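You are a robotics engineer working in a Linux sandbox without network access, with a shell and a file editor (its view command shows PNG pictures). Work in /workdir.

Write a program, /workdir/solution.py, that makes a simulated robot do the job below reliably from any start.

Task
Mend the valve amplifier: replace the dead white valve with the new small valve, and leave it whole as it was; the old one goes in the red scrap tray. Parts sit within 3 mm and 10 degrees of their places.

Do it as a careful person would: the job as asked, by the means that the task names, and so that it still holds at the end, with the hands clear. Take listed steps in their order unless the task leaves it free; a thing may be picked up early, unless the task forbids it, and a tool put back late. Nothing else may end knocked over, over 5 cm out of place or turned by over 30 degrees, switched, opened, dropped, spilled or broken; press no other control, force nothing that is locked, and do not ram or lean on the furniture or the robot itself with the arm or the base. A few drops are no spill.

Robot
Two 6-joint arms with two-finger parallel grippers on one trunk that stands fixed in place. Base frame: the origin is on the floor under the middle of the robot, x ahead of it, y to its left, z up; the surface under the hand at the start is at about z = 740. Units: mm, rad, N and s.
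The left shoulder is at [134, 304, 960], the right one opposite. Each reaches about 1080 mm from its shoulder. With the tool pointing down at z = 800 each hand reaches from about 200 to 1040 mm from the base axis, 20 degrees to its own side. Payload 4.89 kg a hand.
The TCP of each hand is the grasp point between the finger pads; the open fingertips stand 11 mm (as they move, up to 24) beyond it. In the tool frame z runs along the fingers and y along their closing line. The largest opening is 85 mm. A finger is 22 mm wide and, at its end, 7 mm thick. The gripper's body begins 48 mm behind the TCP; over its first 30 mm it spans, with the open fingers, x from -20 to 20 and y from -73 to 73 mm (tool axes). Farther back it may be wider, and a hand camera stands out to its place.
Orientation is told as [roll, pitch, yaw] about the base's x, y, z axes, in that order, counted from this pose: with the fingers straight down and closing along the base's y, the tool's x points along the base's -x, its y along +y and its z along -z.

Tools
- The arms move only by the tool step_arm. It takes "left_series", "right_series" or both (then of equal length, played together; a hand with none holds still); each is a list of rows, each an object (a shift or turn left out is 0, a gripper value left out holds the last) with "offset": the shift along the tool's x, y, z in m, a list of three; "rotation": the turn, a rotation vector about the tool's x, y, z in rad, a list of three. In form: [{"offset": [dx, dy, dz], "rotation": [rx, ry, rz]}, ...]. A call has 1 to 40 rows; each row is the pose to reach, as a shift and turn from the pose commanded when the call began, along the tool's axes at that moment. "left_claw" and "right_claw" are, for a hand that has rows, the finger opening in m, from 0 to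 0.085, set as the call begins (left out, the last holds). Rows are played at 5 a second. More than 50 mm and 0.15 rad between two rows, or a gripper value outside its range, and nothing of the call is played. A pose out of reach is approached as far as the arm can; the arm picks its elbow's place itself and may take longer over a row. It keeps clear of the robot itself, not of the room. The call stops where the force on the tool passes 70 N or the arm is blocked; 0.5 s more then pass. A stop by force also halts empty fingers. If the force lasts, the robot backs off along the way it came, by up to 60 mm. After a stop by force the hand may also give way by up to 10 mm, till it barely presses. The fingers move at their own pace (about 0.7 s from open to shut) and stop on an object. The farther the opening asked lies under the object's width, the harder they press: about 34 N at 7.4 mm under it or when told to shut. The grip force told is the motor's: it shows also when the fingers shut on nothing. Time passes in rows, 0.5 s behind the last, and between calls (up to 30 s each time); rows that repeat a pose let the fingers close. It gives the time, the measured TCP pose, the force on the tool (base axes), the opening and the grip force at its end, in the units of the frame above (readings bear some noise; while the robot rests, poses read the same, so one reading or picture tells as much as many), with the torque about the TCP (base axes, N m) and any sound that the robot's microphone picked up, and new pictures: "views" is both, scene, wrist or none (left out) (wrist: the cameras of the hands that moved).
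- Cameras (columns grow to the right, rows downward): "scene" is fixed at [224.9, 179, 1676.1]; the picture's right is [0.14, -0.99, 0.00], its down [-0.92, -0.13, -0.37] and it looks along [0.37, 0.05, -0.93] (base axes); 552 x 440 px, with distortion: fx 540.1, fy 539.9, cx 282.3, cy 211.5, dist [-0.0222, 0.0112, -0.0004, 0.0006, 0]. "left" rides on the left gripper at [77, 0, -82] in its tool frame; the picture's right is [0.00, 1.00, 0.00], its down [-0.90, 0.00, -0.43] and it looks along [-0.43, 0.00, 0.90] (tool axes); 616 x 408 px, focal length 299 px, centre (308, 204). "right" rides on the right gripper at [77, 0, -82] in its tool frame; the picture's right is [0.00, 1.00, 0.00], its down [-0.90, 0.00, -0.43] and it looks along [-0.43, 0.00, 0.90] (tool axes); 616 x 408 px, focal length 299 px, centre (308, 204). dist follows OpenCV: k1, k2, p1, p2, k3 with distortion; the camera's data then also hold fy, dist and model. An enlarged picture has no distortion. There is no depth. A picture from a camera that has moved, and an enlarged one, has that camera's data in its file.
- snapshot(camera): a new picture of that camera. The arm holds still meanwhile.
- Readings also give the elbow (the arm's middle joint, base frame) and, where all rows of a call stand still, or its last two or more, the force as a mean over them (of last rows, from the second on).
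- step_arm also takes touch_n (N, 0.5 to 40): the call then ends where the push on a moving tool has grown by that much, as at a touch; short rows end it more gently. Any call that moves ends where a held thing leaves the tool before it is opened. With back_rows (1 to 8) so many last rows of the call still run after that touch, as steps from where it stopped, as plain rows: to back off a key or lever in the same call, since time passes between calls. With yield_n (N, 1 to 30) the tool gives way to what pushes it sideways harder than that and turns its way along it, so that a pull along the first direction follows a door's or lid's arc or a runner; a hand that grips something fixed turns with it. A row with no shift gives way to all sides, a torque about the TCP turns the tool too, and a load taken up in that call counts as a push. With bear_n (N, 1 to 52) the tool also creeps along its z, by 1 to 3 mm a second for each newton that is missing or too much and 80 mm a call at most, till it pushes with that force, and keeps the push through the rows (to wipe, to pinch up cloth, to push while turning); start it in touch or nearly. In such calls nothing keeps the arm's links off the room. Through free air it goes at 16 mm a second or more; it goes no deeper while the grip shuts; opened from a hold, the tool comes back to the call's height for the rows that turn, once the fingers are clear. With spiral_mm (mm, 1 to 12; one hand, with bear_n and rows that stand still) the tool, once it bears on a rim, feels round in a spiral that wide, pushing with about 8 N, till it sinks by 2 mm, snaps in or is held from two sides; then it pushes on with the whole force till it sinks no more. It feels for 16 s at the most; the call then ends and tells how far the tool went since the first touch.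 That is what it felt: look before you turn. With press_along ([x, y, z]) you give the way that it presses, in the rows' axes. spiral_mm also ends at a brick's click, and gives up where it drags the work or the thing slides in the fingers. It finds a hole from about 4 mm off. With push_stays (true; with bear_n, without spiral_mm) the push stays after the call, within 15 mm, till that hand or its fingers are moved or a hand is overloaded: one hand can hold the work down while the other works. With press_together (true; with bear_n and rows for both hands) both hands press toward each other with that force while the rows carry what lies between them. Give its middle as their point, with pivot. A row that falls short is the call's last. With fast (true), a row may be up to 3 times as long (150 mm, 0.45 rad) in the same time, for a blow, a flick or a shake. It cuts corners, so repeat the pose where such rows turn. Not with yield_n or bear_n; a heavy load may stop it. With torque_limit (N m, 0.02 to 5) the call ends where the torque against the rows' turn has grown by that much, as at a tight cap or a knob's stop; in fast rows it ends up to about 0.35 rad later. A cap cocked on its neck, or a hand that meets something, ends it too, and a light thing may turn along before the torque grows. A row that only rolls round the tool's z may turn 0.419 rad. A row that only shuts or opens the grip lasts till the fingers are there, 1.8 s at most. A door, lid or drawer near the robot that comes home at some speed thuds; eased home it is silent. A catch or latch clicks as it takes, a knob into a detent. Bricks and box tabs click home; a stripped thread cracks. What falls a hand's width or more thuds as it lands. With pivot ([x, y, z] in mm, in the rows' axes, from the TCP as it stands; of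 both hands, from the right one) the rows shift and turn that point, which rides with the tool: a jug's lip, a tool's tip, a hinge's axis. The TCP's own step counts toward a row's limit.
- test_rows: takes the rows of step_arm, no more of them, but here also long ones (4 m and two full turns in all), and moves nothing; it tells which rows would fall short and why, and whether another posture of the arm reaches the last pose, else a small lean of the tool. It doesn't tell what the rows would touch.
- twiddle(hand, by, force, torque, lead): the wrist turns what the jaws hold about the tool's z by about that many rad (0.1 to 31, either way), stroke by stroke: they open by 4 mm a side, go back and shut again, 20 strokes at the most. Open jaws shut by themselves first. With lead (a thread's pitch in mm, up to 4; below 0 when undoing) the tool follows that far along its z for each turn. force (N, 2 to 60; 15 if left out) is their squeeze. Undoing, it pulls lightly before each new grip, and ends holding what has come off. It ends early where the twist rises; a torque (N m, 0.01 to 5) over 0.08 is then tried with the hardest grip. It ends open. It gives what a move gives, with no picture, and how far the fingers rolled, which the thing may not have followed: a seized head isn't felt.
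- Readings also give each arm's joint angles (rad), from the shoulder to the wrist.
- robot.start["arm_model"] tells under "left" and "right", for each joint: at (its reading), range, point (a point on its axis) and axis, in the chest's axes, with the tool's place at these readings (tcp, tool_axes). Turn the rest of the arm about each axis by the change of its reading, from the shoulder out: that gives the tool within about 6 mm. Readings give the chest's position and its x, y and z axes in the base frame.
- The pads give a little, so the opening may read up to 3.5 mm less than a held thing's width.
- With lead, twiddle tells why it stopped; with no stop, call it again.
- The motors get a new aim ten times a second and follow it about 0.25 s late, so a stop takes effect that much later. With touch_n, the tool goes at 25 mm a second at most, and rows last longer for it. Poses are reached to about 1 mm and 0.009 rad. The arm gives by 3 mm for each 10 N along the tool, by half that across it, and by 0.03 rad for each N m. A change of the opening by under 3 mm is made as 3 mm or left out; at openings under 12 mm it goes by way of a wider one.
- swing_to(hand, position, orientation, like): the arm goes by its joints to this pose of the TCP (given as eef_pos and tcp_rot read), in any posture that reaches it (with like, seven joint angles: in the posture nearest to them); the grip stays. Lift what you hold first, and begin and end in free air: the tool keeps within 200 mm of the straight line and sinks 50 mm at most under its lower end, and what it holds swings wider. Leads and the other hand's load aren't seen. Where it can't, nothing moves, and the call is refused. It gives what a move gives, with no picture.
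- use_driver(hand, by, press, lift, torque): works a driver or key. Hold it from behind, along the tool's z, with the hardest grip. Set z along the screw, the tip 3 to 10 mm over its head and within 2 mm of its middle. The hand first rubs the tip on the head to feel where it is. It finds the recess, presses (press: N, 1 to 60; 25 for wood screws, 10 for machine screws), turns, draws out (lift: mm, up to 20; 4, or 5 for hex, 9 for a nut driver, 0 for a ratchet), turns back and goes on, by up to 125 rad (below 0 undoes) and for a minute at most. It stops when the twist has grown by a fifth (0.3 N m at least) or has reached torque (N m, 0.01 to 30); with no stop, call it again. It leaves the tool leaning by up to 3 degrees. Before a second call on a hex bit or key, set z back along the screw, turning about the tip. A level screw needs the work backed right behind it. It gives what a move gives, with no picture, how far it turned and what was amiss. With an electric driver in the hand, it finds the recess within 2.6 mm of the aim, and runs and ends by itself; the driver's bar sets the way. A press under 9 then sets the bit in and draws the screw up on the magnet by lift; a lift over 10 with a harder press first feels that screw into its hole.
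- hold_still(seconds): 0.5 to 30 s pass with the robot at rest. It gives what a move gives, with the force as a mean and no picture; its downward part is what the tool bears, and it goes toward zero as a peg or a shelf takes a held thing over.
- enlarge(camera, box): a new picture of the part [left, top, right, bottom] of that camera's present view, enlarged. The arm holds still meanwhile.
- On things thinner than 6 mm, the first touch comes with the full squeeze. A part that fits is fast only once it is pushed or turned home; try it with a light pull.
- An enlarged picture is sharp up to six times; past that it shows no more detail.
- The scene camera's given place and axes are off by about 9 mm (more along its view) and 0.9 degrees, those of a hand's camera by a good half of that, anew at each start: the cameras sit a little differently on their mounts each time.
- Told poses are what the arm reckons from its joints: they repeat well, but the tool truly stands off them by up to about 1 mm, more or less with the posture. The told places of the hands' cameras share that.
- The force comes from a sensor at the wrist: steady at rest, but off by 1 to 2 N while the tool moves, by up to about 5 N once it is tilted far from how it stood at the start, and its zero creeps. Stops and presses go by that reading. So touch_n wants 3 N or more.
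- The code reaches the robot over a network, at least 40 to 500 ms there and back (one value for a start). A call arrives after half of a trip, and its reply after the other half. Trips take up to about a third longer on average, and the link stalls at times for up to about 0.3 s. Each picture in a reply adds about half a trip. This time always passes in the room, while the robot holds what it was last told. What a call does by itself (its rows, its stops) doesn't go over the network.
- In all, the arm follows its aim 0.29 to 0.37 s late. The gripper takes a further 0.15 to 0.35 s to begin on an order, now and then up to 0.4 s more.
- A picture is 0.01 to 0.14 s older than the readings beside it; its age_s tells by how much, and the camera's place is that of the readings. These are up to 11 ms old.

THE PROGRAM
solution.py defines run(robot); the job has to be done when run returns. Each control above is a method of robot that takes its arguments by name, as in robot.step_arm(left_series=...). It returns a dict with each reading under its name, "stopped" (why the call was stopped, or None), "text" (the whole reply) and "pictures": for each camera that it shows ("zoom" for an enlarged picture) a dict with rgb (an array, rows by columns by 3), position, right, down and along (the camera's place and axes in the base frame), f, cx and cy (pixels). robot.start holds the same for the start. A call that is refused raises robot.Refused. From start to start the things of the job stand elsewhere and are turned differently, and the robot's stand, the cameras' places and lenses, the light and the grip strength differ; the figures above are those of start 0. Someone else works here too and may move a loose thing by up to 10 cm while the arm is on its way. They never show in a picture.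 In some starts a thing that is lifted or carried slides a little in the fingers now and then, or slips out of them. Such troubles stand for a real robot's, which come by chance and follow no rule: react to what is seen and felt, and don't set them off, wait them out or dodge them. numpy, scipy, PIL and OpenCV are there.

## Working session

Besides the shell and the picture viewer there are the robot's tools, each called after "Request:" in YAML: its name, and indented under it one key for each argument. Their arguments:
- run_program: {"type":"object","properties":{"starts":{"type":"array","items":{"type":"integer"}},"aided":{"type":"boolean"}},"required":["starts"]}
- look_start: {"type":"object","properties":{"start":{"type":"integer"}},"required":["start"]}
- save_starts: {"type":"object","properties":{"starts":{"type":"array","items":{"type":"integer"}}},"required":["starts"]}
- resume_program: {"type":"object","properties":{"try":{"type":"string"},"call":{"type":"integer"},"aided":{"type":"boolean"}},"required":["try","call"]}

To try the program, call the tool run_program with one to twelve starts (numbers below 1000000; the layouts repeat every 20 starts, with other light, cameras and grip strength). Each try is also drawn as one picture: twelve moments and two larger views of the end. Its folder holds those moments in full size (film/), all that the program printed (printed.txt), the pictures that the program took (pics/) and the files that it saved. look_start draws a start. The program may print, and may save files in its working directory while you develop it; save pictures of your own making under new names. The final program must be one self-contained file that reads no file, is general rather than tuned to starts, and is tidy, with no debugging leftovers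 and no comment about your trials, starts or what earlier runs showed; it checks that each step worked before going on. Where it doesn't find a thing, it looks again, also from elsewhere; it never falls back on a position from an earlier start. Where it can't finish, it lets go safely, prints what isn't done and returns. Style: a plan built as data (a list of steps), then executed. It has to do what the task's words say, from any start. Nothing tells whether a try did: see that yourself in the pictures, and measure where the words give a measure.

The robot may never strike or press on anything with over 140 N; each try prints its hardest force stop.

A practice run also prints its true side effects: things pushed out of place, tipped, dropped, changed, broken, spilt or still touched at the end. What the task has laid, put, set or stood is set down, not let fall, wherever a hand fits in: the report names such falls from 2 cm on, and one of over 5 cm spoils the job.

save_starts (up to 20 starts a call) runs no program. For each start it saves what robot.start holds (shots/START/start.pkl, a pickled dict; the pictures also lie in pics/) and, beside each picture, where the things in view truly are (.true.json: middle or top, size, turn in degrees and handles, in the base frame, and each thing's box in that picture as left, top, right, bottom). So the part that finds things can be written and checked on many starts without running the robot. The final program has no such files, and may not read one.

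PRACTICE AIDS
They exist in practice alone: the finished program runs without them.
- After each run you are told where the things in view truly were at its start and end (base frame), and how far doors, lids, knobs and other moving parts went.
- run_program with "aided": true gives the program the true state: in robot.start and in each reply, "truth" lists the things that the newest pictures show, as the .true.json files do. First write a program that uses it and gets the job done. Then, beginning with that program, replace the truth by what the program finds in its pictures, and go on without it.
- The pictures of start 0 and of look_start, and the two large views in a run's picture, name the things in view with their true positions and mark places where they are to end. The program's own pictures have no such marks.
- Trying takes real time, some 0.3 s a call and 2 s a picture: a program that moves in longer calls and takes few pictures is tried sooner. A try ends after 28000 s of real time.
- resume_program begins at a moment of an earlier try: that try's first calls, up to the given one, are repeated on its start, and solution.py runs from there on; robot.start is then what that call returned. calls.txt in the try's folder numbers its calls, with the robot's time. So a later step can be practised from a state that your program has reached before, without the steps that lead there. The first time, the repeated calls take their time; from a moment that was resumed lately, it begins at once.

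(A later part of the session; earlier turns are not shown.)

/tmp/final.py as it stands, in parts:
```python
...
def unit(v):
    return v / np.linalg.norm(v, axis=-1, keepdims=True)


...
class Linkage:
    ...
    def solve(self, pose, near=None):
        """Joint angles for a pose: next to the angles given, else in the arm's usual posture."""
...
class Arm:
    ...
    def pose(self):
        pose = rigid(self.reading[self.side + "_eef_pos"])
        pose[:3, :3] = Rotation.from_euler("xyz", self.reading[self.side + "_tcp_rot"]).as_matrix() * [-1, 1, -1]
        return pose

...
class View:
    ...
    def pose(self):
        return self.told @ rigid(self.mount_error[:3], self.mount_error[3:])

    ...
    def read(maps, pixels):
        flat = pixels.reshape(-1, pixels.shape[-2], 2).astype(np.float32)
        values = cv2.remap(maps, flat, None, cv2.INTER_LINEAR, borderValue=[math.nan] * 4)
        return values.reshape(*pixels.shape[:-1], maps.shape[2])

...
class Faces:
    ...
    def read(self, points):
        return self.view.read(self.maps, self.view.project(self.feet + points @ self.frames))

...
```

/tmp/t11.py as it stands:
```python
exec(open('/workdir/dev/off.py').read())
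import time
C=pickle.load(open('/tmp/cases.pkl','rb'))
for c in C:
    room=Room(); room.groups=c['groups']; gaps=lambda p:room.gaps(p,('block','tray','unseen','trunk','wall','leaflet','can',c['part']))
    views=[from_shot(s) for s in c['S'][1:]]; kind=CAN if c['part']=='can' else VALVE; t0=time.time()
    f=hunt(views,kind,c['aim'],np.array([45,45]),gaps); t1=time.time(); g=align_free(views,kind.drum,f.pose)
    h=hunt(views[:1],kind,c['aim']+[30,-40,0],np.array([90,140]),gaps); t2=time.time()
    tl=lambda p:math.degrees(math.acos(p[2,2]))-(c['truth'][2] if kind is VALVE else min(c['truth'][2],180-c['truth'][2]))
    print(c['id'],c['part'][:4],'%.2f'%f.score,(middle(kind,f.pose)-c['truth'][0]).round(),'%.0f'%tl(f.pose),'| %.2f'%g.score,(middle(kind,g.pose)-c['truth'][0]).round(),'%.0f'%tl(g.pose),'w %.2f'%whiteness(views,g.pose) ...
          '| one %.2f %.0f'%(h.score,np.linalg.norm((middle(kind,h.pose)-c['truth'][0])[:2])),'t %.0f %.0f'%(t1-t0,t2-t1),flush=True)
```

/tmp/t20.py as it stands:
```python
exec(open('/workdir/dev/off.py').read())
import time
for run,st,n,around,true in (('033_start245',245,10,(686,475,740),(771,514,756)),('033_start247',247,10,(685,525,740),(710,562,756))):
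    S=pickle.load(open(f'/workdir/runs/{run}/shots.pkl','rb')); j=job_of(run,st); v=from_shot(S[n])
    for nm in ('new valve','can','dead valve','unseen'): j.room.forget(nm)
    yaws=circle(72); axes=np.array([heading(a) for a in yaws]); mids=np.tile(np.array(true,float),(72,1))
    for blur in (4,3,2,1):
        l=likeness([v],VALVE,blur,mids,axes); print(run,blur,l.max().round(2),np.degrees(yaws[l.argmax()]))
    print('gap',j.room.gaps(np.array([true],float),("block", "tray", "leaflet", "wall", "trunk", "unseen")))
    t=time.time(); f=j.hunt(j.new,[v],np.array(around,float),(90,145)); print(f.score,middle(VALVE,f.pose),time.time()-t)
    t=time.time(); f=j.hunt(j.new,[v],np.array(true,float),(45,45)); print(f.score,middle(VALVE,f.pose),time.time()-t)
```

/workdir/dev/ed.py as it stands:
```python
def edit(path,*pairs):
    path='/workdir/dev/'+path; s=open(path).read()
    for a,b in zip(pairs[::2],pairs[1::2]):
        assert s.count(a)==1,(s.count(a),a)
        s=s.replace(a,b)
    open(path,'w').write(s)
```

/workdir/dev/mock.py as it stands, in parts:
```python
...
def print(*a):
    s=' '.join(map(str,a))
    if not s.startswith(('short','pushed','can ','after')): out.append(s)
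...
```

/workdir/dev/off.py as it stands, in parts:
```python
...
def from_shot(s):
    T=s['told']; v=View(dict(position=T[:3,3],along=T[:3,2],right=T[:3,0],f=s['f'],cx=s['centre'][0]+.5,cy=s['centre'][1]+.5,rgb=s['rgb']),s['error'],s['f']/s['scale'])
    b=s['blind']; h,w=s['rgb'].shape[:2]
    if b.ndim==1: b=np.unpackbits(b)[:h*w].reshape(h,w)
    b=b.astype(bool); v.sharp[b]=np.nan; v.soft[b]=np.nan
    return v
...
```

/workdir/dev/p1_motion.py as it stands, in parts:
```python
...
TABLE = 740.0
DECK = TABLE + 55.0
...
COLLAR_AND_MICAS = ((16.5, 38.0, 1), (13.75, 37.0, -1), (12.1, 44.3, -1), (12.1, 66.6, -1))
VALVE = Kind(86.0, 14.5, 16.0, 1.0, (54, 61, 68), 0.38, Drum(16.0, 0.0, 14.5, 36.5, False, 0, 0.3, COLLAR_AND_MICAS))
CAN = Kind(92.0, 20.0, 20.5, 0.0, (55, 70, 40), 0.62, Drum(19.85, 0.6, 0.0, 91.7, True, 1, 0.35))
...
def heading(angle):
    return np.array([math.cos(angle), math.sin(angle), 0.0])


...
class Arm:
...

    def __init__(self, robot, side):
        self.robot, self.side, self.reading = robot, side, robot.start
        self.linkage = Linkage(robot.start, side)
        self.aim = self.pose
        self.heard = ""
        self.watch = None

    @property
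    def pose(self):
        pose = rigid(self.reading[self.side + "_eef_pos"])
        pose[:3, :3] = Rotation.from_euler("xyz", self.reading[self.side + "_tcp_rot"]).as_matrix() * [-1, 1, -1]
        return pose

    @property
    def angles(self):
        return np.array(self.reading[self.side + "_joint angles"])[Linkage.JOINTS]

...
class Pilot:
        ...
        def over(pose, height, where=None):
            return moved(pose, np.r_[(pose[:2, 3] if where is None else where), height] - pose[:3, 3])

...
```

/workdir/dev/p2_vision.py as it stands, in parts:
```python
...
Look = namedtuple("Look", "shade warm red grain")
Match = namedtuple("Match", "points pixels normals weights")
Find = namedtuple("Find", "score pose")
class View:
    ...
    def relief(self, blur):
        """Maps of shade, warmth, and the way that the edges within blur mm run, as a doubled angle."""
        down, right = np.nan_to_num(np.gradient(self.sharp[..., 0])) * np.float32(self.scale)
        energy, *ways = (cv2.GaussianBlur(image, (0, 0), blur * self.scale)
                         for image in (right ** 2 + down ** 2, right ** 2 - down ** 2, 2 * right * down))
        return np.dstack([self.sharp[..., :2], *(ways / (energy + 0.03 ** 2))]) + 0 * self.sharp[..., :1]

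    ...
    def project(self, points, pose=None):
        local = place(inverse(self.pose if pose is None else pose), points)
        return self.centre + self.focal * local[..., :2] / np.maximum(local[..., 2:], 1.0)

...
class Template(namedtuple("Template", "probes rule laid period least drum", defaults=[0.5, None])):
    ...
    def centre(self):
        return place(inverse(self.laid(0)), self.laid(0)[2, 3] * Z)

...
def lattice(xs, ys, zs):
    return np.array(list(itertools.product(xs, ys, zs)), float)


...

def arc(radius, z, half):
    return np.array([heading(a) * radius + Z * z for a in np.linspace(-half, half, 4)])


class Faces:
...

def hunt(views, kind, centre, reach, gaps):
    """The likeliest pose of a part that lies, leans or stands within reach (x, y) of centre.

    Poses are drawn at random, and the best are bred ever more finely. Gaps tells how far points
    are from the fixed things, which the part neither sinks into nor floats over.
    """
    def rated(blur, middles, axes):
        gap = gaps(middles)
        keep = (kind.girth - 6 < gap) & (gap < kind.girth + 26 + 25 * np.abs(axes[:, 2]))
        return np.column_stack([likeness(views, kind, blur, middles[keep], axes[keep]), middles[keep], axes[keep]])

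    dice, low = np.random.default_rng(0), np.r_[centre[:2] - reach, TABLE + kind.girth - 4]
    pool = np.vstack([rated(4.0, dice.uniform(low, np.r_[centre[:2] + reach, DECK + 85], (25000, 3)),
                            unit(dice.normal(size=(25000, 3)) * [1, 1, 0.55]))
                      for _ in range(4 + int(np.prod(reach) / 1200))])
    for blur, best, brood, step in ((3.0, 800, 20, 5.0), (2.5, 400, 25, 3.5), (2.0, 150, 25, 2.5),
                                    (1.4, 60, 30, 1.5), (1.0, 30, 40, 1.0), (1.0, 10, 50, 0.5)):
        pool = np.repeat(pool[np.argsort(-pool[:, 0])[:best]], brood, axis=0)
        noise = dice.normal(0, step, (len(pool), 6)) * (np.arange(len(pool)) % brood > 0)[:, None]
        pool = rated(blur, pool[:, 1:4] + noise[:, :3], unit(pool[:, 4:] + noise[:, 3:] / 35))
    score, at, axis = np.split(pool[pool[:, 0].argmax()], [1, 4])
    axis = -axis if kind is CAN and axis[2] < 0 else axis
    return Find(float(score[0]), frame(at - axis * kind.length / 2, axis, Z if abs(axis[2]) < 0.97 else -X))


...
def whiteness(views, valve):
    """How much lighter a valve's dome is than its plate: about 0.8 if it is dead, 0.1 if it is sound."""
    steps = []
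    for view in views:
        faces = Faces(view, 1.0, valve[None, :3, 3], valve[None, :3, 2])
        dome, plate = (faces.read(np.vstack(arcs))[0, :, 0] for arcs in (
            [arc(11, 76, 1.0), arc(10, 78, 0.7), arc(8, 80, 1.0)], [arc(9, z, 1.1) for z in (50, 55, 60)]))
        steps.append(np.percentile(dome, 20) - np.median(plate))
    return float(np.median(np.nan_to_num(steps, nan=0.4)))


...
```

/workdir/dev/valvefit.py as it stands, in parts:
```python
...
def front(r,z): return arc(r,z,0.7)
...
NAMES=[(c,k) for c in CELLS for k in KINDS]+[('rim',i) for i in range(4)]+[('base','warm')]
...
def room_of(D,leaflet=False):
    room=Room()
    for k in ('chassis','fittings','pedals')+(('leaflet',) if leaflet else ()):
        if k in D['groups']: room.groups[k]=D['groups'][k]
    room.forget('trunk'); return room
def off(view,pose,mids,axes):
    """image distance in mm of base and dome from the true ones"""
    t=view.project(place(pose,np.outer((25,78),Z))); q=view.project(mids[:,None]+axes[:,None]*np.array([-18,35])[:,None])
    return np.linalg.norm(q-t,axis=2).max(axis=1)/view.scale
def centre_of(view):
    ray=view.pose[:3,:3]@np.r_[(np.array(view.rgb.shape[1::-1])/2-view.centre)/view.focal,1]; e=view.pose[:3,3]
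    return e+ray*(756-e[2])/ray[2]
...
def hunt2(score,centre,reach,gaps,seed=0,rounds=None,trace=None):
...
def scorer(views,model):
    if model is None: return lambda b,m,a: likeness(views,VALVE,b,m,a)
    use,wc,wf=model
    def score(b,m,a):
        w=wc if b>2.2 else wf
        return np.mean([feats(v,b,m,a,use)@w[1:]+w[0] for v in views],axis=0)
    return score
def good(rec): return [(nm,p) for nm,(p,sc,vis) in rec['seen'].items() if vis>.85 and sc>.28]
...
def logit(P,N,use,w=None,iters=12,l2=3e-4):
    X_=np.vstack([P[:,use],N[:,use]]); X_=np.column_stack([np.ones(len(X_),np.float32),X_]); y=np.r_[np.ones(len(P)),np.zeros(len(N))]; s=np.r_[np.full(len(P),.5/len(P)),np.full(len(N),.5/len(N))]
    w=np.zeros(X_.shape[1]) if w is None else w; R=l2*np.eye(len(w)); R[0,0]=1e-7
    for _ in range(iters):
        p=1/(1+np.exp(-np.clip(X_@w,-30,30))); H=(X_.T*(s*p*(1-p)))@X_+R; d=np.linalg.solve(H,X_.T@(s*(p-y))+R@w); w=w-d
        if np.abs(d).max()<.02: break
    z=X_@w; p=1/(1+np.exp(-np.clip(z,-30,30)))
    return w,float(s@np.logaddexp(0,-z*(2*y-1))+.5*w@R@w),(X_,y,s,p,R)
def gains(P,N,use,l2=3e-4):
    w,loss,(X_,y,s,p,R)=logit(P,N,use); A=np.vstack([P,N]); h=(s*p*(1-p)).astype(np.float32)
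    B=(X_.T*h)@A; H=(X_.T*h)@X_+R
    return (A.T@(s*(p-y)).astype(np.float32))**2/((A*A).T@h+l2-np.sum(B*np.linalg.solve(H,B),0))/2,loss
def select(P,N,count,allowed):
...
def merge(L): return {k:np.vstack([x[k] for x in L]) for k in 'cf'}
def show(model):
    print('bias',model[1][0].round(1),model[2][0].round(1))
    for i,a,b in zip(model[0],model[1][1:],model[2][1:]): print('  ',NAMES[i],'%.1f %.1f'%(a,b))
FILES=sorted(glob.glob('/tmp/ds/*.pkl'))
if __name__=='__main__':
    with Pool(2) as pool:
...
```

```bash
cd /workdir; sed -n 100,130p runs/033_start238/log.txt | cut -c1-180; echo; sed -n 233,262p runs/033_start240/log.txt | cut -c1-180; cat /tmp/fit.txt
```

```text
[ 44  81.9]   align 18 0.83 [524.5 114.2 796.9] z[  0   0 100] x[-100    0    0]
[ 44  81.9]   stripe 18 1.18 179.8
[ 44  81.9]  note dead valve socket mid [524.6 114.  839. ] z[  0.   0. 100.]
[ 44  81.9] STEP lay the dead valve in the red tray
[ 45  85.5]   arm 12 {'left_claw': 0.085} [664.9, -69.9, 875.5] [0.0, 0.346, 0.003] F [0.3, 0.5, 0.2] o 84.8  
[ 45  85.5]  reach cost 0.13 [664.1 -70.8 875.7] z[-34   0 -94] x[-94   0  34] cpu 0.1
[ 46  85.5]   search [19] floor 0.85 [642.9 -70.8 740. ] 2
[ 46  85.5]   search [19] floor 0.85 [642.8 -70.5 740. ] 2
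[ 46  85.5]   pinpoint 19 floor 0.85 [642.8 -70.5 740. ]
[ 47  96.4]   arm 27 {'left_claw': 0.048} [467.0, 114.6, 888.1] [-0.003, 0.998, 3.142] F [-1.1, -1.3, 1.9] o 47.9  
[ 47  96.4]    truth dead white valve [525.0, 115.0, 839.0] -92.0 0
[ 47  96.4]  reach cost 2.17 [467.  114.2 887.4] z[ 84   0 -54] x[54  0 84] cpu 4.2
[ 48  97.5]   arm 2 {} [479.6, 114.4, 878.8] [-0.004, 0.996, 3.133] F [-1.2, -1.0, 2.2] o 47.9  
[ 49  99.9]   arm 8 {'touch_n': 10} [513.4, 113.5, 857.5] [-0.002, 0.996, 3.133] F [-1.2, -1.2, 1.9] o 47.9  
[ 50 101.8]   arm 3 {'left_claw': 0.019} [513.5, 114.2, 857.9] [0.004, 0.991, 3.14] F [-1.3, -0.5, 1.8] o 29.0  pop
[ 50 101.8]    truth dead white valve [525.0, 114.0, 839.0] -91.0 1
[ 50 101.8]  held dead valve in tool [-45.7  -0.   43.2] z[ 84   0 -55] x[-55   0 -84]
[ 51 101.8]   align 20 0.60 [525.5 113.7 796.2] z[ -2   0 100] x[-100    0   -2]
[ 51 101.8]  held dead valve in tool [-45.    0.3  43.8] z[ 82   0 -57] x[-57   0 -82]
[ 52 104.4]   arm 8 {} [513.4, 114.1, 882.2] [0.004, 0.991, 3.141] F [-0.8, -1.1, 1.3] o 28.7  
[ 52 104.4]    truth dead white valve [525.0, 114.0, 863.0] -91.0 1
[ 53 104.4]    truth dead white valve [525.0, 114.0, 864.0] -91.0 1
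[ 53 104.4]   align 21 0.63 [524.5 113.5 820.8] z[ -1   0 100] x[-100    0   -1]
[ 53 104.4]  held dead valve in tool [-45.3   0.5  42.9] z[ 83   0 -55] x[-55   0 -83]
[ 54 112.6]   arm 34 {} [624.8, -71.4, 816.0] [0.002, -0.588, 0.035] F [-0.6, -0.3, 1.1] o 28.7  
[ 54 112.6]    truth dead white valve [643.0, -70.0, 804.0] 92.0 91
[ 54 112.6]  reach cost 1.81 [624.4 -71.6 815.7] z[ 55   2 -83] x[-83  -3 -55] cpu 0.1
[ 55 112.6]   align 22 0.77 [703.8 -68.4 795.8] z[-99  -4  16] x[16  1 99]
[ 55 112.6]  held dead valve in tool [-54.6   0.1  60.6] z[ 73   0 -68] x[-68   0 -73]
[ 56 121.8]   arm 28 {} [356.0, 305.4, 818.9] [-0.002, -0.752, 1.052] F [-1.0, -0.6, 0.6] o 28.7  
[ 56 121.8]    truth dead white valve [366.0, 323.0, 810.0] 150.0 100

[108 245.2] PRINT stand the new valve in its block: the part was held awkwardly
[108 245.2] STEP stand the new valve in its block
[108 245.2]  note new valve lost mid [424.6 395.3 756. ] z[-50. -87.   0.]
[109 251.3]   arm 26 {'left_claw': 0.085} [408.6, 352.9, 884.7] [0.004, -0.145, 1.201] F [0.0, -1.1, -0.9] o 85.2  
[109 251.3]  reach cost 0.31 [408.4 352.7 885.3] z[  5  14 -99] x[-36 -92 -15] cpu 0.0
[111 256.6]   arm 20 {'left_claw': 0.085} [407.7, 437.4, 885.6] [-0.007, -0.152, -1.194] F [0.4, -0.5, -0.2] o 85.2  
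[111 256.6]  reach cost 0.29 [407.7 437.6 885.3] z[  5 -14 -99] x[-36  92 -15] cpu 0.0
[113 260.2]   arm 12 {'left_claw': 0.085} [447.1, 395.2, 891.0] [0.005, 0.354, 0.002] F [-1.7, 0.8, 0.5] o 85.2  
[113 260.2]  reach cost 0.15 [446.6 395.  891.3] z[-34   0 -94] x[-94   0  34] cpu 0.0
[114 260.2]   hunt [42, 43, 44] 0.63 mid [425.3 395.  757.5] [-51. -86.  -4.] w 0.26
[114 260.2]   align 42 0.72 [446.8 431.6 757.2] z[-50 -86  -1] x[ -1  -1 100]
[114 260.2]  note new valve lying mid [425.1 394.5 756.6] z[-50. -86.  -1.]
[115 268.8]   arm 18 {'left_claw': 0.048} [400.5, 352.5, 813.7] [0.005, 0.59, -2.098] F [2.1, -1.9, -1.1] o 48.0  
[115 268.8]  reach cost 0.52 [400.3 352.1 813.6] z[ 28  48 -83] x[42 72 56] cpu 0.4
[116 268.8]   align 45 0.94 [446.2 431.4 757.8] z[-50 -86  -1] x[ -1  -1 100]
[116 268.8]   align 45 0.94 [446. 431. 759.] z[-50 -86  -1] x[ -1  -1 100]
[117 270.4]   arm 2 {} [404.2, 358.8, 801.1] [0.002, 0.588, -2.098] F [2.1, -2.3, -1.2] o 48.0  
[118 273.1]   arm 9 {'touch_n': 10} [416.1, 378.0, 767.7] [0.002, 0.588, -2.098] F [1.7, -1.6, -0.9] o 48.0  
[119 274.9]   arm 3 {'left_claw': 0.019} [416.1, 378.0, 767.7] [0.004, 0.588, -2.098] F [1.8, -1.5, -0.7] o 28.4  
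[119 274.9]    truth new small valve [425.0, 394.0, 756.0] -42.0 92
[119 274.9]  held new valve in tool [45.5  0.  43. ] z[-84   0 -54] x[ 54   0 -84]
[120 274.9]   align 46 0.90 [446.5 431.2 757.4] z[-50 -86  -1] x[ -1  -1 100]
[120 274.9]  held new valve in tool [45.3 -0.6 42.5] z[-84   0 -54] x[ 54   0 -84]
[121 277.9]   arm 9 {} [415.7, 378.1, 808.0] [0.004, 0.588, -2.096] F [1.7, -1.6, -2.5] o 28.4  
[121 277.9]    truth new small valve [425.0, 394.0, 796.0] -42.0 92
[122 277.9]   align 47 0.88 [445.9 431.4 798.3] z[-50 -86  -2] x[ -1  -2 100]
[122 277.9]  held new valve in tool [45.6 -0.8 42.1] z[-84   0 -54] x[ 54   0 -84]
[123 285.0]   arm 26 {} [694.5, 523.3, 843.3] [0.0, -1.003, 0.002] F [3.4, -1.3, -2.0] o 28.4  
[123 285.0]    truth new small valve [711.0, 523.0, 826.0] 169.0 0
[123 285.0]  reach cost 0.38 [694.2 522.7 844.1] z[ 84   0 -54] x[-54   0 -84] cpu 0.1
pos 11410 11410 135.70546317100525
neg 6400 2880 362.05128383636475
loss [0.034, 0.0366]
neg 12640 5688 616.464540719986
loss [0.048, 0.0571]
neg 19020 8559 897.714349269867
loss [0.0655, 0.0716]
neg 25300 11385 1192.1144354343414
```

```bash
cd /workdir; sed -n 158,203p runs/033_start240/log.txt | cut -c1-170; cat runs/033_start240/printed.txt
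```

```text
[ 69 155.3]   arm 12 {'left_claw': 0.085} [544.7, 462.1, 885.8] [-0.003, -0.152, 1.201] F [1.4, -0.6, -0.3] o 85.2  
[ 69 155.3]  reach cost 0.11 [544.8 462.1 886.1] z[  5  14 -99] x[-36 -92 -15] cpu 0.0
[ 71 160.5]   arm 20 {'left_claw': 0.085} [519.4, 536.9, 883.2] [0.197, -0.148, -1.196] F [0.4, -0.8, 0.3] o 85.2  
[ 71 160.5]  reach cost 0.86 [519.4 536.9 883.3] z[ 24  -6 -97] x[-36  92 -15] cpu 0.1
[ 73 164.1]   arm 12 {'left_claw': 0.085} [583.2, 504.2, 892.3] [0.002, 0.352, 0.0] F [-1.4, 0.9, -0.3] o 85.2  
[ 73 164.1]  reach cost 0.15 [583.  504.3 892.1] z[-34   0 -94] x[-94   0  34] cpu 0.0
[ 74 164.1]   hunt [28, 29, 30] 0.68 mid [561.5 505.7 756.4] [-58. -81.  -6.] w 0.15
[ 74 164.1]   align 28 0.73 [585.6 540.2 756.7] z[-57 -82  -1] x[ -1  -1 100]
[ 74 164.1]  note new valve lying mid [561.1 504.9 756.1] z[-57. -82.  -1.]
[ 75 173.9]   arm 18 {'left_claw': 0.048} [554.5, 495.2, 820.2] [0.002, 0.014, -2.182] F [0.2, -0.7, 0.0] o 48.4  
[ 75 173.9]  reach cost 0.23 [554.2 495.2 819.9] z[   1    1 -100] x[57 82  1] cpu 0.0
[ 76 173.9]   align 31 0.76 [585.3 540.2 756.3] z[-57 -82  -1] x[ -1  -1 100]
[ 76 173.9]   align 31 0.73 [585.6 540.5 757.6] z[-57 -82  -1] x[ -1  -1 100]
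[ 77 175.6]   arm 2 {} [554.4, 495.1, 804.9] [0.0, 0.012, -2.18] F [0.7, -0.1, -0.3] o 48.4  
[ 78 178.0]   arm 8 {'touch_n': 10} [554.8, 495.4, 765.0] [0.002, 0.014, -2.18] F [1.6, -1.0, 0.8] o 48.4  
[ 79 180.0]   arm 3 {'left_claw': 0.019} [554.8, 495.4, 764.9] [0.002, 0.014, -2.18] F [1.5, -0.6, 0.6] o 28.4  
[ 79 180.0]    truth new small valve [561.0, 504.0, 756.0] -45.0 92
[ 79 180.0]  held new valve in tool [54.3  0.   9. ] z[-100    0    0] x[   0    0 -100]
[ 80 180.0]   align 32 0.69 [585.2 539.5 756.3] z[-57 -82  -1] x[ -1  -1 100]
[ 80 180.0]  held new valve in tool [53.4 -0.3  9.4] z[-100    0    0] x[   0    0 -100]
[ 81 183.1]   arm 9 {} [554.6, 495.3, 804.9] [0.002, 0.014, -2.18] F [0.5, -0.2, -1.2] o 28.4  
[ 81 183.1]    truth new small valve [561.0, 504.0, 796.0] -45.0 92
[ 82 183.1]   align 33 0.83 [585.  539.8 796. ] z[-57 -82   0] x[  0   0 100]
[ 82 183.1]  held new valve in tool [53.8 -0.5  9.7] z[-100    0   -1] x[   1    0 -100]
[ 83 188.4]   arm 10 {} [419.7, 385.5, 819.7] [0.002, 0.016, -2.094] F [0.1, 0.2, -0.9] o 28.0  
[ 83 188.4]    truth new small valve [425.0, 395.0, 810.0] -41.0 92
[ 83 188.4]  reach cost 0.66 [419.6 385.6 819.9] z[   1    1 -100] x[50 87  1] cpu 1.6
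[ 84 188.4]   align 34 0.82 [446.2 432.4 811. ] z[-50 -87   2] x[  1   1 100]
[ 84 188.4]  held new valve in tool [53.7 -0.5  9.6] z[-100    0   -3] x[   3    0 -100]
[ 85 190.4]   arm 2 {} [419.6, 385.5, 819.5] [0.002, 0.028, -2.094] F [1.3, 0.1, -1.7] o 28.0  
[ 85 190.4]    truth new small valve [425.0, 395.0, 810.0] -44.0 93
[ 86 194.7]   arm 26 {'touch_n': 5} [420.5, 385.6, 765.3] [-0.003, 0.035, -2.094] F [0.1, 0.4, 0.0] o 28.0 stopped in row 18 (left hand): the force on the tool changed by
[ 86 194.7]    truth new small valve [426.0, 395.0, 756.0] -45.0 93
[ 87 196.5]   arm 3 {'left_claw': 0.042} [419.6, 385.5, 765.2] [-0.003, 0.035, -2.094] F [0.3, -0.5, -0.2] o 42.0  
[ 87 196.5]    truth new small valve [425.0, 395.0, 756.0] -41.0 92
[ 87 196.5]  note new valve lying mid [424.6 395.3 756. ] z[-50. -87.   0.]
[ 88 198.8]   arm 7 {} [419.3, 383.6, 820.5] [-0.003, 0.035, -2.094] F [0.2, 0.1, 0.0] o 42.0  
[ 88 198.8]  note new valve lost mid [424.6 395.3 756. ] z[-50. -87.   0.]
[ 89 204.9]   arm 26 {'left_claw': 0.085} [408.4, 352.9, 885.2] [0.002, -0.152, 1.202] F [1.0, 0.0, -0.7] o 85.2  
[ 89 204.9]  reach cost 0.34 [408.4 352.7 885.3] z[  5  14 -99] x[-36 -92 -15] cpu 0.1
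[ 91 210.2]   arm 20 {'left_claw': 0.085} [407.0, 437.8, 884.9] [-0.002, -0.152, -1.195] F [0.3, -0.3, 0.3] o 85.2  
[ 91 210.2]  reach cost 0.29 [407.7 437.6 885.3] z[  5 -14 -99] x[-36  92 -15] cpu 0.0
[ 93 213.8]   arm 12 {'left_claw': 0.085} [446.1, 394.6, 891.2] [0.0, 0.349, -0.002] F [-0.8, 0.5, 0.6] o 85.2  
[ 93 213.8]  reach cost 0.15 [446.6 395.  891.3] z[-34   0 -94] x[-94   0  34] cpu 0.0
[ 94 213.8]   hunt [35, 36, 37] 0.62 mid [424.9 396.5 757.1] [-53. -85.  -3.] w 0.19
[ 94 213.8]   align 35 0.73 [446.6 432.8 757.1] z[-51 -86  -1] x[ -1  -1 100]
stand the new valve in its block: the part was held awkwardly
The valve is replaced.
```

```bash
cat /tmp/fit.txt
```

```text
pos 11410 11410 135.70546317100525
neg 6400 2880 362.05128383636475
loss [0.034, 0.0366]
neg 12640 5688 616.464540719986
loss [0.048, 0.0571]
neg 19020 8559 897.714349269867
loss [0.0655, 0.0716]
neg 25300 11385 1192.1144354343414
loss [0.0683, 0.0845]
neg 31420 14139 1469.713253736496
loss [0.0716, 0.087]
bias -10.7 -13.5
   (('front', 8, 7), 'way') 2.0 1.1
   (('front', 16, 14.5), 'across8') 2.0 1.4
   (('front', 16, 14.5), 'way') 0.4 -1.7
   (('front', 16, 26), 'across8') -2.3 -2.6
   (('front', 16, 36.5), 'way') -1.6 -1.6
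   (('front', 12.1, 44.3), 'across8') 1.8 1.9
   (('front', 10, 50), 'way') 1.2 1.0
   (('front', 10, 61), 'way') 0.5 1.4
   (('front', 12.1, 66.6), 'warm') -2.0 -1.2
   (('front', 12.1, 66.6), 'way') -1.5 -2.3
   (('front', 13, 72.5), 'across8') 2.0 1.5
   (('front', 10, 78), 'shade') 2.5 2.7
   (('flank', 9, 7), 'along8') 1.5 1.9
   (('flank', 16, 25), 'across3') -0.7 -1.5
   (('flank', 16, 32), 'along8') 2.3 2.8
   (('flank', 12, 25), 'shade') -2.0 -0.9
   (('flank', 14.5, 55), 'warm') 1.2 1.1
   (('flank', 13, 78), 'along3') 2.1 2.7
   (('flank', 23, 62), 'across8') -2.0 0.6
   ('rim', 1) 1.7 0.6
```

```bash
cd /workdir; cat > dev/valvetest.py <<'EOF'
import sys
src=open('/workdir/dev/valvefit.py').read().split("if __name__")[0]; exec(src)
def test(job):
    f,model=job; D=pickle.load(open(f,'rb')); run=os.path.basename(f)[:-4]; out=[]; rng=np.random.default_rng(5)
    if not D['groups'] or 'chassis' not in D['groups']: return out
    room=room_of(D); H=[h for h in dict.fromkeys(D['hunts']) if all(n in D['recs'] for n in h)]
    one=[h for h in H if len(h)==1]; many=[h for h in H if len(h)>1]
    for h in [one[i] for i in rng.permutation(len(one))[:6+len(one)//6]]+[many[i] for i in rng.permutation(len(many))[:4+len(many)//6]]:
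        R=[D['recs'][n] for n in h]; vs=[from_shot(r['shot']) for r in R]
        if len(h)==1: c,reach=centre_of(vs[0]),np.array([90,145])
        else:
            A=np.zeros((3,3)); b=np.zeros(3)
            for v in vs:
                e=v.pose[:3,3]; d=unit(centre_of(v)-e); M=np.eye(3)-np.outer(d,d); A+=M; b+=M@e
            c,reach=np.linalg.solve(A,b),np.array([45,45])
        truth=R[-1]['truth']; real=[(k,np.array(t[0]),t[2]) for k,t in truth.items() if k!='can']
        want=[k for k,p,t in real if t>20 and np.all(np.abs(p-c)[:2]<reach-3) and any(k in dict(good(r)) for r in R)]
        r=hunt2(scorer(vs,model),c,reach,room.gaps)
        if r is None: continue
        errs=[np.mean([off(v,rec['seen'][k][0],r[None,1:4],r[None,4:])[0] for v,rec in zip(vs,R) if k in rec['seen']] or [999]) for k,p,t in real]
        near=min([np.linalg.norm((p-r[1:4])[:2]) for k,p,t in real] or [999])
        out.append((run,h,bool(want),float(r[0]),min(errs or [999]),near,r[1:].round(1)))
    return out
def report(res):
    for name,sel in (('one',lambda h:len(h)==1),('many',lambda h:len(h)>1)):
        L=[x for x in res if sel(x[1])]; hit=np.array([x[3] for x in L if x[2] and x[4]<10]); miss=[x for x in L if x[2] and x[4]>=10]; false=[x for x in L if x[4]>=10 and x[5]>30]
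        print(name,'hits',len(hit),'pct 0/2/10/50',np.percentile(hit,[0,2,10,50]),'| false',len(false),'pct 50/90/98/100',np.percentile([x[3] for x in false],[50,90,98,100]))
        for x in miss: print('   miss',x[0],x[1],'%.2f %.0f %.0f'%x[3:6],x[6])
        for x in sorted(false,key=lambda x:-x[3])[:6]: print('   false',x[0],x[1],'%.2f'%x[3],x[6])
        for x in sorted([x for x in L if x[2] and x[4]<10],key=lambda x:x[3])[:6]: print('   weak',x[0],x[1],'%.2f'%x[3],x[6])
if __name__=='__main__':
    model=None if sys.argv[1]=='old' else pickle.load(open(sys.argv[1],'rb'))[2]
    t=time.time()
    with Pool(2) as pool: res=sum(pool.map(test,[(f,model) for f in FILES],1),[])
    pickle.dump(res,open('/tmp/res_%s.pkl'%os.path.basename(sys.argv[1]),'wb')); report(res); print(time.time()-t)
EOF
python dev/valvetest.py /tmp/fit.pkl > /tmp/test1.txt 2>&1; cat /tmp/test1.txt
```

```text
Still running in the background as job /tmp/bash_jobs.1000/07b58dab57a4 (pid 17204).
```

```bash
cat /tmp/test1.txt
```

```text
one hits 75 pct 0/2/10/50 [2.62 4.46 5.38 7.15] | false 83 pct 50/90/98/100 [-5.06 -0.7   1.02  2.18]
   false 029_start227 (105,) 2.18 [939.3  13.2 792.1   0.6  -0.1   0.8]
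   false 033_start247 (55,) 1.49 [912.5  31.9 754.9   0.6   0.2  -0.8]
   false 033_start245 (27,) 0.75 [936.   12.7 794.2   0.7  -0.    0.7]
   false 033_start245 (132,) 0.51 [940.9  11.3 792.1   0.6  -0.1   0.8]
   false 029_start227 (112,) 0.21 [926.9  27.8 792.2   0.6   0.3  -0.7]
   false 029_start227 (27,) 0.17 [923.2  26.8 796.1   0.6   0.3  -0.7]
   weak 027_start215 (77,) 2.62 [588.3 455.6 750.5  -0.3  -0.9   0.4]
   weak 028_start223 (12,) 4.26 [718.8 615.5 751.2   0.8  -0.6  -0.1]
   weak 027_start214 (30,) 4.67 [ 635.9 -113.2  750.4    0.1    0.8   -0.6]
   weak 033_start245 (12,) 4.69 [772.3 514.7 753.6   1.   -0.3   0. ]
   weak 030_start239 (44,) 4.70 [703.7 -22.6 751.5  -1.   -0.1  -0. ]
   weak 030_start239 (56,) 4.76 [709.4 -25.5 750.8  -0.9  -0.3   0. ]
many hits 151 pct 0/2/10/50 [1.56 2.23 5.19 6.64] | false 42 pct 50/90/98/100 [-5.86 -5.02 -4.62 -4.34]
   false 033_start247 (65, 66, 67) -4.34 [879.5  13.3 788.7   0.5  -0.3  -0.8]
   false 033_start245 (156, 157, 158) -4.68 [890.    5.7 795.6  -0.1   0.1  -1. ]
   false 033_start245 (119, 120, 121) -4.69 [889.5   5.9 795.4  -0.1   0.1  -1. ]
   false 033_start245 (28, 29, 30) -4.92 [898.6  49.  777.8   0.2  -0.9  -0.3]
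   false 033_start245 (153, 154, 155) -5.01 [918.1  -1.9 794.7   0.7  -0.   -0.7]
   false 033_start247 (110, 111, 112) -5.12 [880.3  15.  789.7   0.5  -0.3  -0.8]
   weak 027_start215 (78, 79, 80) 1.56 [590.5 449.3 769.4  -0.2  -0.8   0.5]
   weak 031_start233 (85, 86, 87) 2.21 [664.7 405.9 769.    0.9   0.   -0.4]
   weak 030_start227 (35, 36, 37) 2.22 [728.6  33.1 757.9  -1.   -0.   -0. ]
   weak 031_start233 (67, 68, 69) 2.23 [664.9 405.9 768.9   0.9   0.   -0.4]
   weak 031_start233 (82, 83, 84) 2.40 [665.  406.2 768.7   0.9   0.   -0.4]
   weak 030_start227 (28, 29, 30) 2.61 [715.7  32.9 776.   -0.8   0.   -0.6]
747.1284801959991
```

```bash
cd /workdir; cat > /tmp/t23.py <<'EOF'
src=open('/workdir/dev/valvefit.py').read().split("if __name__")[0]; exec(src)
P,N,model=pickle.load(open('/tmp/fit.pkl','rb'))
allowed=np.array([n[0] not in ('rim','base') and n[1] in ('shade','warm','along8','across8','way') for n in NAMES],float)
def both(P,N):
    return np.vstack([P['c'],P['f']]),np.vstack([N['c'],N['f'],N['f']])
def select1(P,N,count):
    p,n=both(P,N); use=[]
    def add():
        g=gains(p,n,use)[0]*allowed; g[use]=0; use.append(int(g.argmax()))
    for extra in (8,4):
        while len(use)<count+extra: add()
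        while len(use)>count: use.remove(min(use,key=lambda i:logit(p,n,[j for j in use if j!=i])[1]))
    use.sort(); w,loss,_=logit(p,n,use); print('loss',loss,flush=True); return use,w,w
Ns=[N]
with Pool(2) as pool:
    for it in range(2):
        model=select1(P,N,20)
        Ns+=pool.map(negatives,[(f,model,10+it,3) for f in FILES],1); N=merge(Ns)
model=select1(P,N,20); show(model); pickle.dump((P,N,model),open('/tmp/fit2.pkl','wb'))
EOF
python /tmp/t23.py > /tmp/fit2.txt 2>&1; cat /tmp/fit2.txt
```

```text
Still running in the background as job /tmp/bash_jobs.1000/32366a911278 (pid 17300).
```

```bash
cat /tmp/fit2.txt; cd /workdir; grep -n "least\|relief\|Faces\|likeness\|lengthwise\|valve_signs\|can_signs" dev/p*.py dev/mock.py dev/hook.py dev/x_*.py | cut -c1-170; cat dev/ed.py
```

```text
loss 0.12035175143057811
loss 0.12706760168082398
loss 0.1371822958115729
bias -11.4 -11.4
   (('front', 8, 7), 'along8') 2.0 2.0
   (('front', 16, 26), 'across8') -1.7 -1.7
   (('front', 12.1, 44.3), 'across8') 1.8 1.8
   (('front', 10, 50), 'shade') 1.7 1.7
   (('front', 12.1, 66.6), 'warm') -1.8 -1.8
   (('front', 12.1, 66.6), 'across8') 1.7 1.7
   (('front', 13, 72.5), 'across8') 1.7 1.7
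   (('front', 10, 78), 'shade') 2.5 2.5
   (('front', 6, 83), 'across8') 1.0 1.0
   (('flank', 4, -8), 'warm') 1.0 1.0
   (('flank', 4, -8), 'across8') -0.9 -0.9
   (('flank', 4, 94), 'shade') -1.5 -1.5
   (('flank', 4, 94), 'along8') -1.5 -1.5
   (('flank', 9, 7), 'along8') 1.5 1.5
   (('flank', 16, 19), 'way') 1.7 1.7
   (('flank', 16, 25), 'across8') -1.8 -1.8
   (('flank', 16, 32), 'along8') 1.6 1.6
   (('flank', 12, 25), 'across8') 1.9 1.9
   (('flank', 13, 78), 'along8') 1.4 1.4
   (('flank', 24, 25), 'along8') 1.1 1.1
dev/p1_motion.py:33:# Seat is the height of its foot over the deck when it is home, least the likeness that tells it.
dev/p1_motion.py:34:Kind = namedtuple("Kind", "length radius girth seat stations least drum")
dev/p1_motion.py:376:        best, least = None, math.inf
dev/p1_motion.py:378:            if option.cost >= least:
dev/p1_motion.py:389:                if sequel and cost < least:
dev/p1_motion.py:391:                if cost < least:
dev/p1_motion.py:392:                    best, least = option, cost
dev/p1_motion.py:393:        return best and best._replace(cost=least)
dev/p2_vision.py:30:    def relief(self, blur):
dev/p2_vision.py:77:class Template(namedtuple("Template", "probes rule laid period least drum", defaults=[0.5, None])):
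dev/p2_vision.py:237:    """Robust least squares. Each picture's edges count as eight readings that are good to 0.2 mm."""
dev/p2_vision.py:322:class Faces:
dev/p2_vision.py:326:        self.view, self.maps, self.gap, self.feet = view, view.relief(blur), 1.2 * blur, feet[:, None]
dev/p2_vision.py:336:    def lengthwise(self, points):
dev/p2_vision.py:353:def valve_signs(faces):
dev/p2_vision.py:354:    """A dark base and a light dome; pins, glass and rods run lengthwise, the collar and the micas across."""
dev/p2_vision.py:358:            *(faces.lengthwise(points) for points in along), *(-faces.lengthwise(points) for points in across)]
dev/p2_vision.py:361:def can_signs(faces):
dev/p2_vision.py:365:def likeness(views, kind, blur, middles, axes):
dev/p2_vision.py:367:    signs = valve_signs if kind is VALVE else can_signs
dev/p2_vision.py:369:                      for sign in signs(Faces(view, blur, middles - axes * kind.length / 2, axes))]
dev/p2_vision.py:383:        return np.column_stack([likeness(views, kind, blur, middles[keep], axes[keep]), middles[keep], axes[keep]])
dev/p2_vision.py:411:        faces = Faces(view, 1.0, valve[None, :3, 3], valve[None, :3, 2])
dev/p3_job.py:105:            return found.pose if found.score > template.least else None
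dev/p3_job.py:117:                    pose = self.confirm(template, found.pose, shown) if found.score > template.least - 0.15 else None
dev/p3_job.py:177:                    if found.score < part.kind.least + 0.07:
dev/p3_job.py:200:        if found.score < part.kind.least or part.kind is VALVE and self.is_other(part, views, found.pose):
dev/p3_job.py:651:        if block.score > BLOCK.least:
dev/p3_job.py:653:        if tray.score > TRAY.least:
def edit(path,*pairs):
    path='/workdir/dev/'+path; s=open(path).read()
    for a,b in zip(pairs[::2],pairs[1::2]):
        assert s.count(a)==1,(s.count(a),a)
        s=s.replace(a,b)
    open(path,'w').write(s)
```

```bash
cd /workdir; cat > /tmp/t24.py <<'EOF'
src=open('/workdir/dev/valvefit.py').read().split("if __name__")[0]; exec(src)
P,N,m2=pickle.load(open('/tmp/fit2.pkl','rb')); m1=pickle.load(open('/tmp/fit.pkl','rb'))[2]
def two(use): return [round(logit(P[k],N[k],use)[1],4) for k in 'cf']
def one(use):
    w=logit(np.vstack([P['c'],P['f']]),np.vstack([N['c'],N['f'],N['f']]),use)[0]
    # separate biases only
    out=[]
    for k in 'cf':
        p,n=(A[:,use]@w[1:] for A in (P[k],N[k])); out.append(round(logit(p[:,None],n[:,None],[0],l2=1e-6)[1],4))
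    return out
print('m1',two(m1[0]),one(m1[0])); print('m2',two(m2[0]),one(m2[0]))
allowed=np.array([n[0] not in ('rim','base') and n[1] in ('shade','warm','along8','across8','way') for n in NAMES],float)
m3=select(P,N,20,allowed); show(m3); print('m3',two(m3[0]),one(m3[0]))
pickle.dump((None,None,m3),open('/tmp/fit3.pkl','wb'))
m4=select(P,N,24,allowed); show(m4); print('m4',two(m4[0]),one(m4[0]))
pickle.dump((None,None,m4),open('/tmp/fit4.pkl','wb'))
EOF
python /tmp/t24.py
```

```text
m1 [0.0714, 0.085] [0.079, 0.1171]
m2 [0.0826, 0.1045] [0.0824, 0.1112]
loss [0.0738, 0.0861]
bias -10.1 -14.5
   (('front', 8, 7), 'way') 2.2 1.6
   (('front', 16, 14.5), 'across8') 2.1 1.6
   (('front', 16, 14.5), 'way') 0.3 -1.7
   (('front', 16, 26), 'across8') -2.6 -3.3
   (('front', 16, 36.5), 'way') -1.5 -1.7
   (('front', 12.1, 44.3), 'across8') 1.6 2.0
   (('front', 10, 50), 'shade') 1.5 1.5
   (('front', 10, 61), 'across8') -0.6 -1.5
   (('front', 12.1, 66.6), 'warm') -1.9 -1.2
   (('front', 12.1, 66.6), 'across8') 2.4 2.9
   (('front', 10, 78), 'shade') 2.4 2.6
   (('flank', 4, 87), 'way') -1.5 -1.0
   (('flank', 9, 7), 'along8') 1.4 1.8
   (('flank', 16, 32), 'along8') 2.0 2.0
   (('flank', 12, 25), 'shade') -2.2 -0.9
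   (('flank', 14.5, 42), 'way') 1.4 1.8
   (('flank', 14.5, 55), 'warm') 1.1 1.1
   (('flank', 13, 78), 'along8') 1.9 2.2
   (('flank', 23, 62), 'along8') -1.3 -1.4
   (('flank', 23, 62), 'across8') -1.5 1.2
m3 [0.0738, 0.0861] [0.0785, 0.1253]
loss [0.0652, 0.0823]
bias -10.1 -14.0
   (('front', 8, 7), 'way') 1.6 1.3
   (('front', 16, 14.5), 'across8') 1.6 1.3
   (('front', 16, 14.5), 'way') 0.2 -1.7
   (('front', 16, 26), 'across8') -2.1 -2.8
   (('front', 16, 36.5), 'way') -1.5 -1.6
   (('front', 12.1, 44.3), 'across8') 1.6 1.8
   (('front', 10, 50), 'shade') 1.5 1.5
   (('front', 10, 50), 'way') 1.0 1.1
   (('front', 10, 61), 'across8') -0.7 -1.5
   (('front', 12.1, 66.6), 'warm') -1.8 -1.3
   (('front', 12.1, 66.6), 'across8') 2.3 2.7
   (('front', 10, 78), 'shade') 2.1 2.3
   (('flank', 4, -8), 'along8') -1.4 -0.8
   (('flank', 4, 1), 'along8') 1.9 0.1
   (('flank', 4, 87), 'way') -1.9 -1.1
   (('flank', 9, 7), 'along8') 0.7 1.7
   (('flank', 16, 32), 'along8') 2.0 2.1
   (('flank', 12, 25), 'shade') -2.2 -0.9
   (('flank', 14.5, 42), 'way') 1.4 1.9
   (('flank', 14.5, 55), 'warm') 1.0 1.2
   (('flank', 13, 78), 'along8') 1.7 2.3
   (('flank', 23, 62), 'along8') -1.9 -1.6
   (('flank', 23, 62), 'across8') -0.6 1.7
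   (('flank', 22, 80), 'way') 1.8 0.6
m4 [0.0652, 0.0823] [0.0696, 0.1219]
```

```bash
cd /workdir; rm -rf /tmp/dev_bak6; cp -r dev /tmp/dev_bak6; python - <<'EOF'
import sys,re; sys.path.insert(0,'dev')
from ed import edit
s=open('dev/p2_vision.py').read()
old_relief=s[s.index('    def relief(self, blur):'):s.index('    @property\n    def pose(self):')]
old_faces=s[s.index('def arc(radius, z, half):'):s.index('def hunt(views')]
edit('p2_vision.py',
old_relief,'''    def relief(self, blur):
        """Maps of shade and warmth, and of the products of the shade's slopes within blur mm."""
        down, right = np.nan_to_num(np.gradient(self.sharp[..., 0])) * np.float32(self.scale)
        products = np.dstack([right ** 2, 2 * right * down, down ** 2])
        return np.dstack([cv2.GaussianBlur(self.sharp[..., :2], (0, 0), blur * self.scale / 2),
                          cv2.GaussianBlur(products, (0, 0), blur * self.scale) + 0 * self.sharp[..., :1]])

''',
'''Match = namedtuple(''','''Patch = namedtuple("Patch", "shade warm along across")
Match = namedtuple(''',
old_faces,'''def front(radius, z, half=0.7):
    return np.array([heading(a) * radius + Z * z for a in np.linspace(-half, half, 4)])


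def flanks(radius, z):
    return lattice([0], (-radius, radius), (z - 2, z + 2))


# What tells a valve: where, which quality, and what that counts in a blurred and in a sharp picture.
VALVE_SIGNS = [
    # pins
    (front(8, 7), "lengthwise", 2.2, 1.6), (flanks(9, 7), "edged along", 1.4, 1.8),
    # black base
    (front(16, 14.5), "edged across", 2.1, 1.6), (front(16, 14.5), "lengthwise", 0.3, -1.7),
    (front(16, 26), "edged across", -2.6, -3.3), (flanks(12, 25), "lighter", -2.2, -0.9),
    (flanks(16, 32), "edged along", 2.0, 2.0), (front(16, 36.5), "lengthwise", -1.5, -1.7),
    # glass, with a plate between two micas
    (flanks(14.5, 42), "lengthwise", 1.4, 1.8), (flanks(14.5, 55), "tinted", 1.1, 1.1),
    (front(12.1, 44.3), "edged across", 1.6, 2.0), (front(12.1, 66.6), "edged across", 2.4, 2.9),
    (front(10, 50), "lighter", 1.5, 1.5), (front(10, 61), "edged across", -0.6, -1.5),
    (front(12.1, 66.6), "tinted", -1.9, -1.2),
    # dome
    (front(10, 78), "lighter", 2.4, 2.6), (flanks(13, 78), "edged along", 1.9, 2.2),
    (flanks(4, 87), "lengthwise", -1.5, -1.0),
    # ground beside it
    (flanks(23, 62), "edged along", -1.3, -1.4), (flanks(23, 62), "edged across", -1.5, 1.2),
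]


class Faces:
    """Many poses of a round part in one view, each with its x axis turned to the camera."""

    def __init__(self, view, blur, feet, axes):
        self.view, self.blur, self.maps, self.feet = view, blur, view.relief(blur), feet[:, None]
        eye = view.pose[:3, 3] - feet
        across = unit(np.cross(axes, eye))
        self.frames, self.eye_height = np.stack([np.cross(across, axes), across, axes], axis=1), np.sum(eye * axes, 1)
        right, down = unit(view.project(feet + 70 * axes) - view.project(feet + 10 * axes)).T
        self.ways = np.array([[down ** 2, -right * down, right ** 2], [right ** 2, right * down, down ** 2]])

    def read(self, points):
        """Shade and warmth at these points, and the strength of the edges along and across the part."""
        values = self.view.read(self.maps, self.view.project(self.feet + points @ self.frames))
        return Patch(values[..., 0], values[..., 1], *np.einsum("npk,wkn->wnp", values[..., 2:], self.ways))

    def valve_likeness(self):
        base = self.read(front(16, 25, 1.1))
        black, hue = np.sort(base.shade)[:, 1:2], base.warm.mean(axis=1, keepdims=True)
        qualities = {"lighter": lambda p: np.tanh((p.shade - black) / 0.6),
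                     "tinted": lambda p: 2 * np.tanh(np.abs(p.warm - hue) / 0.3) - 1,
                     "edged along": lambda p: (p.along - 0.08 ** 2) / (p.along + 0.08 ** 2),
                     "edged across": lambda p: (p.across - 0.08 ** 2) / (p.across + 0.08 ** 2),
                     "lengthwise": lambda p: (p.along - p.across) / (p.along + p.across + 0.03 ** 2)}
        return sum((blurred if self.blur > 2 else sharp) * np.nan_to_num(qualities[name](self.read(points))).mean(axis=1)
                   for points, name, blurred, sharp in VALVE_SIGNS) / 25

    def can_likeness(self):
        """Blue all along, and bluer than what lies past its sides and ends; the weakest signs count more."""
        def rims(gap):
            radius = CAN.radius + gap
            for way, z in ((-1, 0.0), (1, CAN.length)):
                in_sight = way * (self.eye_height - z) > 0
                yield lattice([0], [way * radius], np.linspace(3, CAN.length - 3, 4))
                yield front(radius, z + way * gap, 1.1) * np.where(in_sight[:, None, None], [-1, 1, 1], 1)

        signs = [(self.read(outer).warm - self.read(inner).warm) / CAN.drum.step
                 for inner, outer in zip(rims(-1.2 * self.blur), rims(1.2 * self.blur))]
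        signs.append(-self.read(lattice([CAN.radius], [0], (8, 33, 58, 84))).warm / 0.5)
        signs = np.sort(np.nan_to_num(np.clip(signs, -0.5, 1), nan=0.2).mean(axis=2), axis=0)
        return 0.75 * signs.mean(axis=0) + 0.25 * signs[:2].mean(axis=0)


def likeness(views, kind, blur, middles, axes):
    """How much each of these poses looks like the part: up to about 1."""
    rate = Faces.valve_likeness if kind is VALVE else Faces.can_likeness
    return np.mean([rate(Faces(view, blur, middles - axes * kind.length / 2, axes)) for view in views], axis=0)


''',
'''    Poses are drawn at random, and the best are bred ever more finely. Gaps tells how far points
    are from the fixed things, which the part neither sinks into nor floats over.
''','''    Poses are drawn at random, many of them flat on the bench, and the best are bred ever more finely.
    Gaps tells how far points are from the fixed things, which the part neither sinks into nor floats over.
''',
'''    pool = np.vstack([rated(4.0, dice.uniform(low, np.r_[centre[:2] + reach, DECK + 85], (25000, 3)),
                            unit(dice.normal(size=(25000, 3)) * [1, 1, 0.55]))
                      for _ in range(4 + int(np.prod(reach) / 1200))])
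''','''    draws = [(25000, DECK + 85, 0.55), (10000, TABLE + kind.girth + 6, 0.05)] * (3 + int(np.prod(reach) / 2400))
    pool = np.vstack([rated(4.0, dice.uniform(low, np.r_[centre[:2] + reach, top], (count, 3)),
                            unit(dice.normal(size=(count, 3)) * [1, 1, tilt])) for count, top, tilt in draws])
''',
'''        dome, plate = (faces.read(np.vstack(arcs))[0, :, 0] for arcs in (
            [arc(11, 76, 1.0), arc(10, 78, 0.7), arc(8, 80, 1.0)], [arc(9, z, 1.1) for z in (50, 55, 60)]))
''','''        dome, plate = (faces.read(np.vstack(arcs)).shade for arcs in (
            [front(11, 76, 1.0), front(10, 78), front(8, 80, 1.0)], [front(9, z, 1.1) for z in (50, 55, 60)]))
''')
edit('p1_motion.py','(54, 61, 68), 0.38, Drum','(54, 61, 68), 0.52, Drum')
EOF
awk 'length>120 {print FILENAME": "FNR}' dev/p*.py; python /tmp/t20.py; python /tmp/t11.py
```

```text
dev/p2_vision.py: 372
033_start245 4 0.64 345.0
033_start245 3 0.7 345.0
033_start245 2 0.66 345.0
033_start245 1 0.67 345.0
gap [16.]
0.8286358674668748 [774.29 516.11 750.29] 5.068437576293945
0.8253583885663014 [772.62 517.1  750.31] 1.6736791133880615
033_start247 4 0.6 340.0
033_start247 3 0.65 340.0
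033_start247 2 0.62 340.0
033_start247 1 0.7 335.0
gap [16.]
0.731798634123685 [708.7  564.78 750.42] 4.677617788314819
0.7316297666650783 [708.64 564.47 750.04] 1.4859154224395752
212.0 dead 0.96 [-0. -0.  1.] -0 | 0.72 [0. 0. 1.] -3 w 0.83 | one 1.04 1 t 7 5
212.1 dead 0.92 [-0.  0. -0.] -1 | 0.79 [-1. -0.  1.] -1 w 1.04 | one 1.00 1 t 4 5Traceback (most recent call last):
  File "/tmp/t11.py", line 7, in <module>
    f=hunt(views,kind,c['aim'],np.array([45,45]),gaps); t1=time.time(); g=align_free(views,kind.drum,f.pose)
  File "p2_vision", line 410, in hunt
  File "p2_vision", line 406, in rated
  File "p2_vision", line 394, in likeness
  File "p2_vision", line 384, in can_likeness
  File "p2_vision", line 361, in read
  File "p2_vision", line 65, in read
cv2.error: OpenCV(4.12.0) /io/opencv/modules/imgproc/src/imgwarp.cpp:1703: error: (-215:Assertion failed) !_map1.empty() in function 'remap'
```

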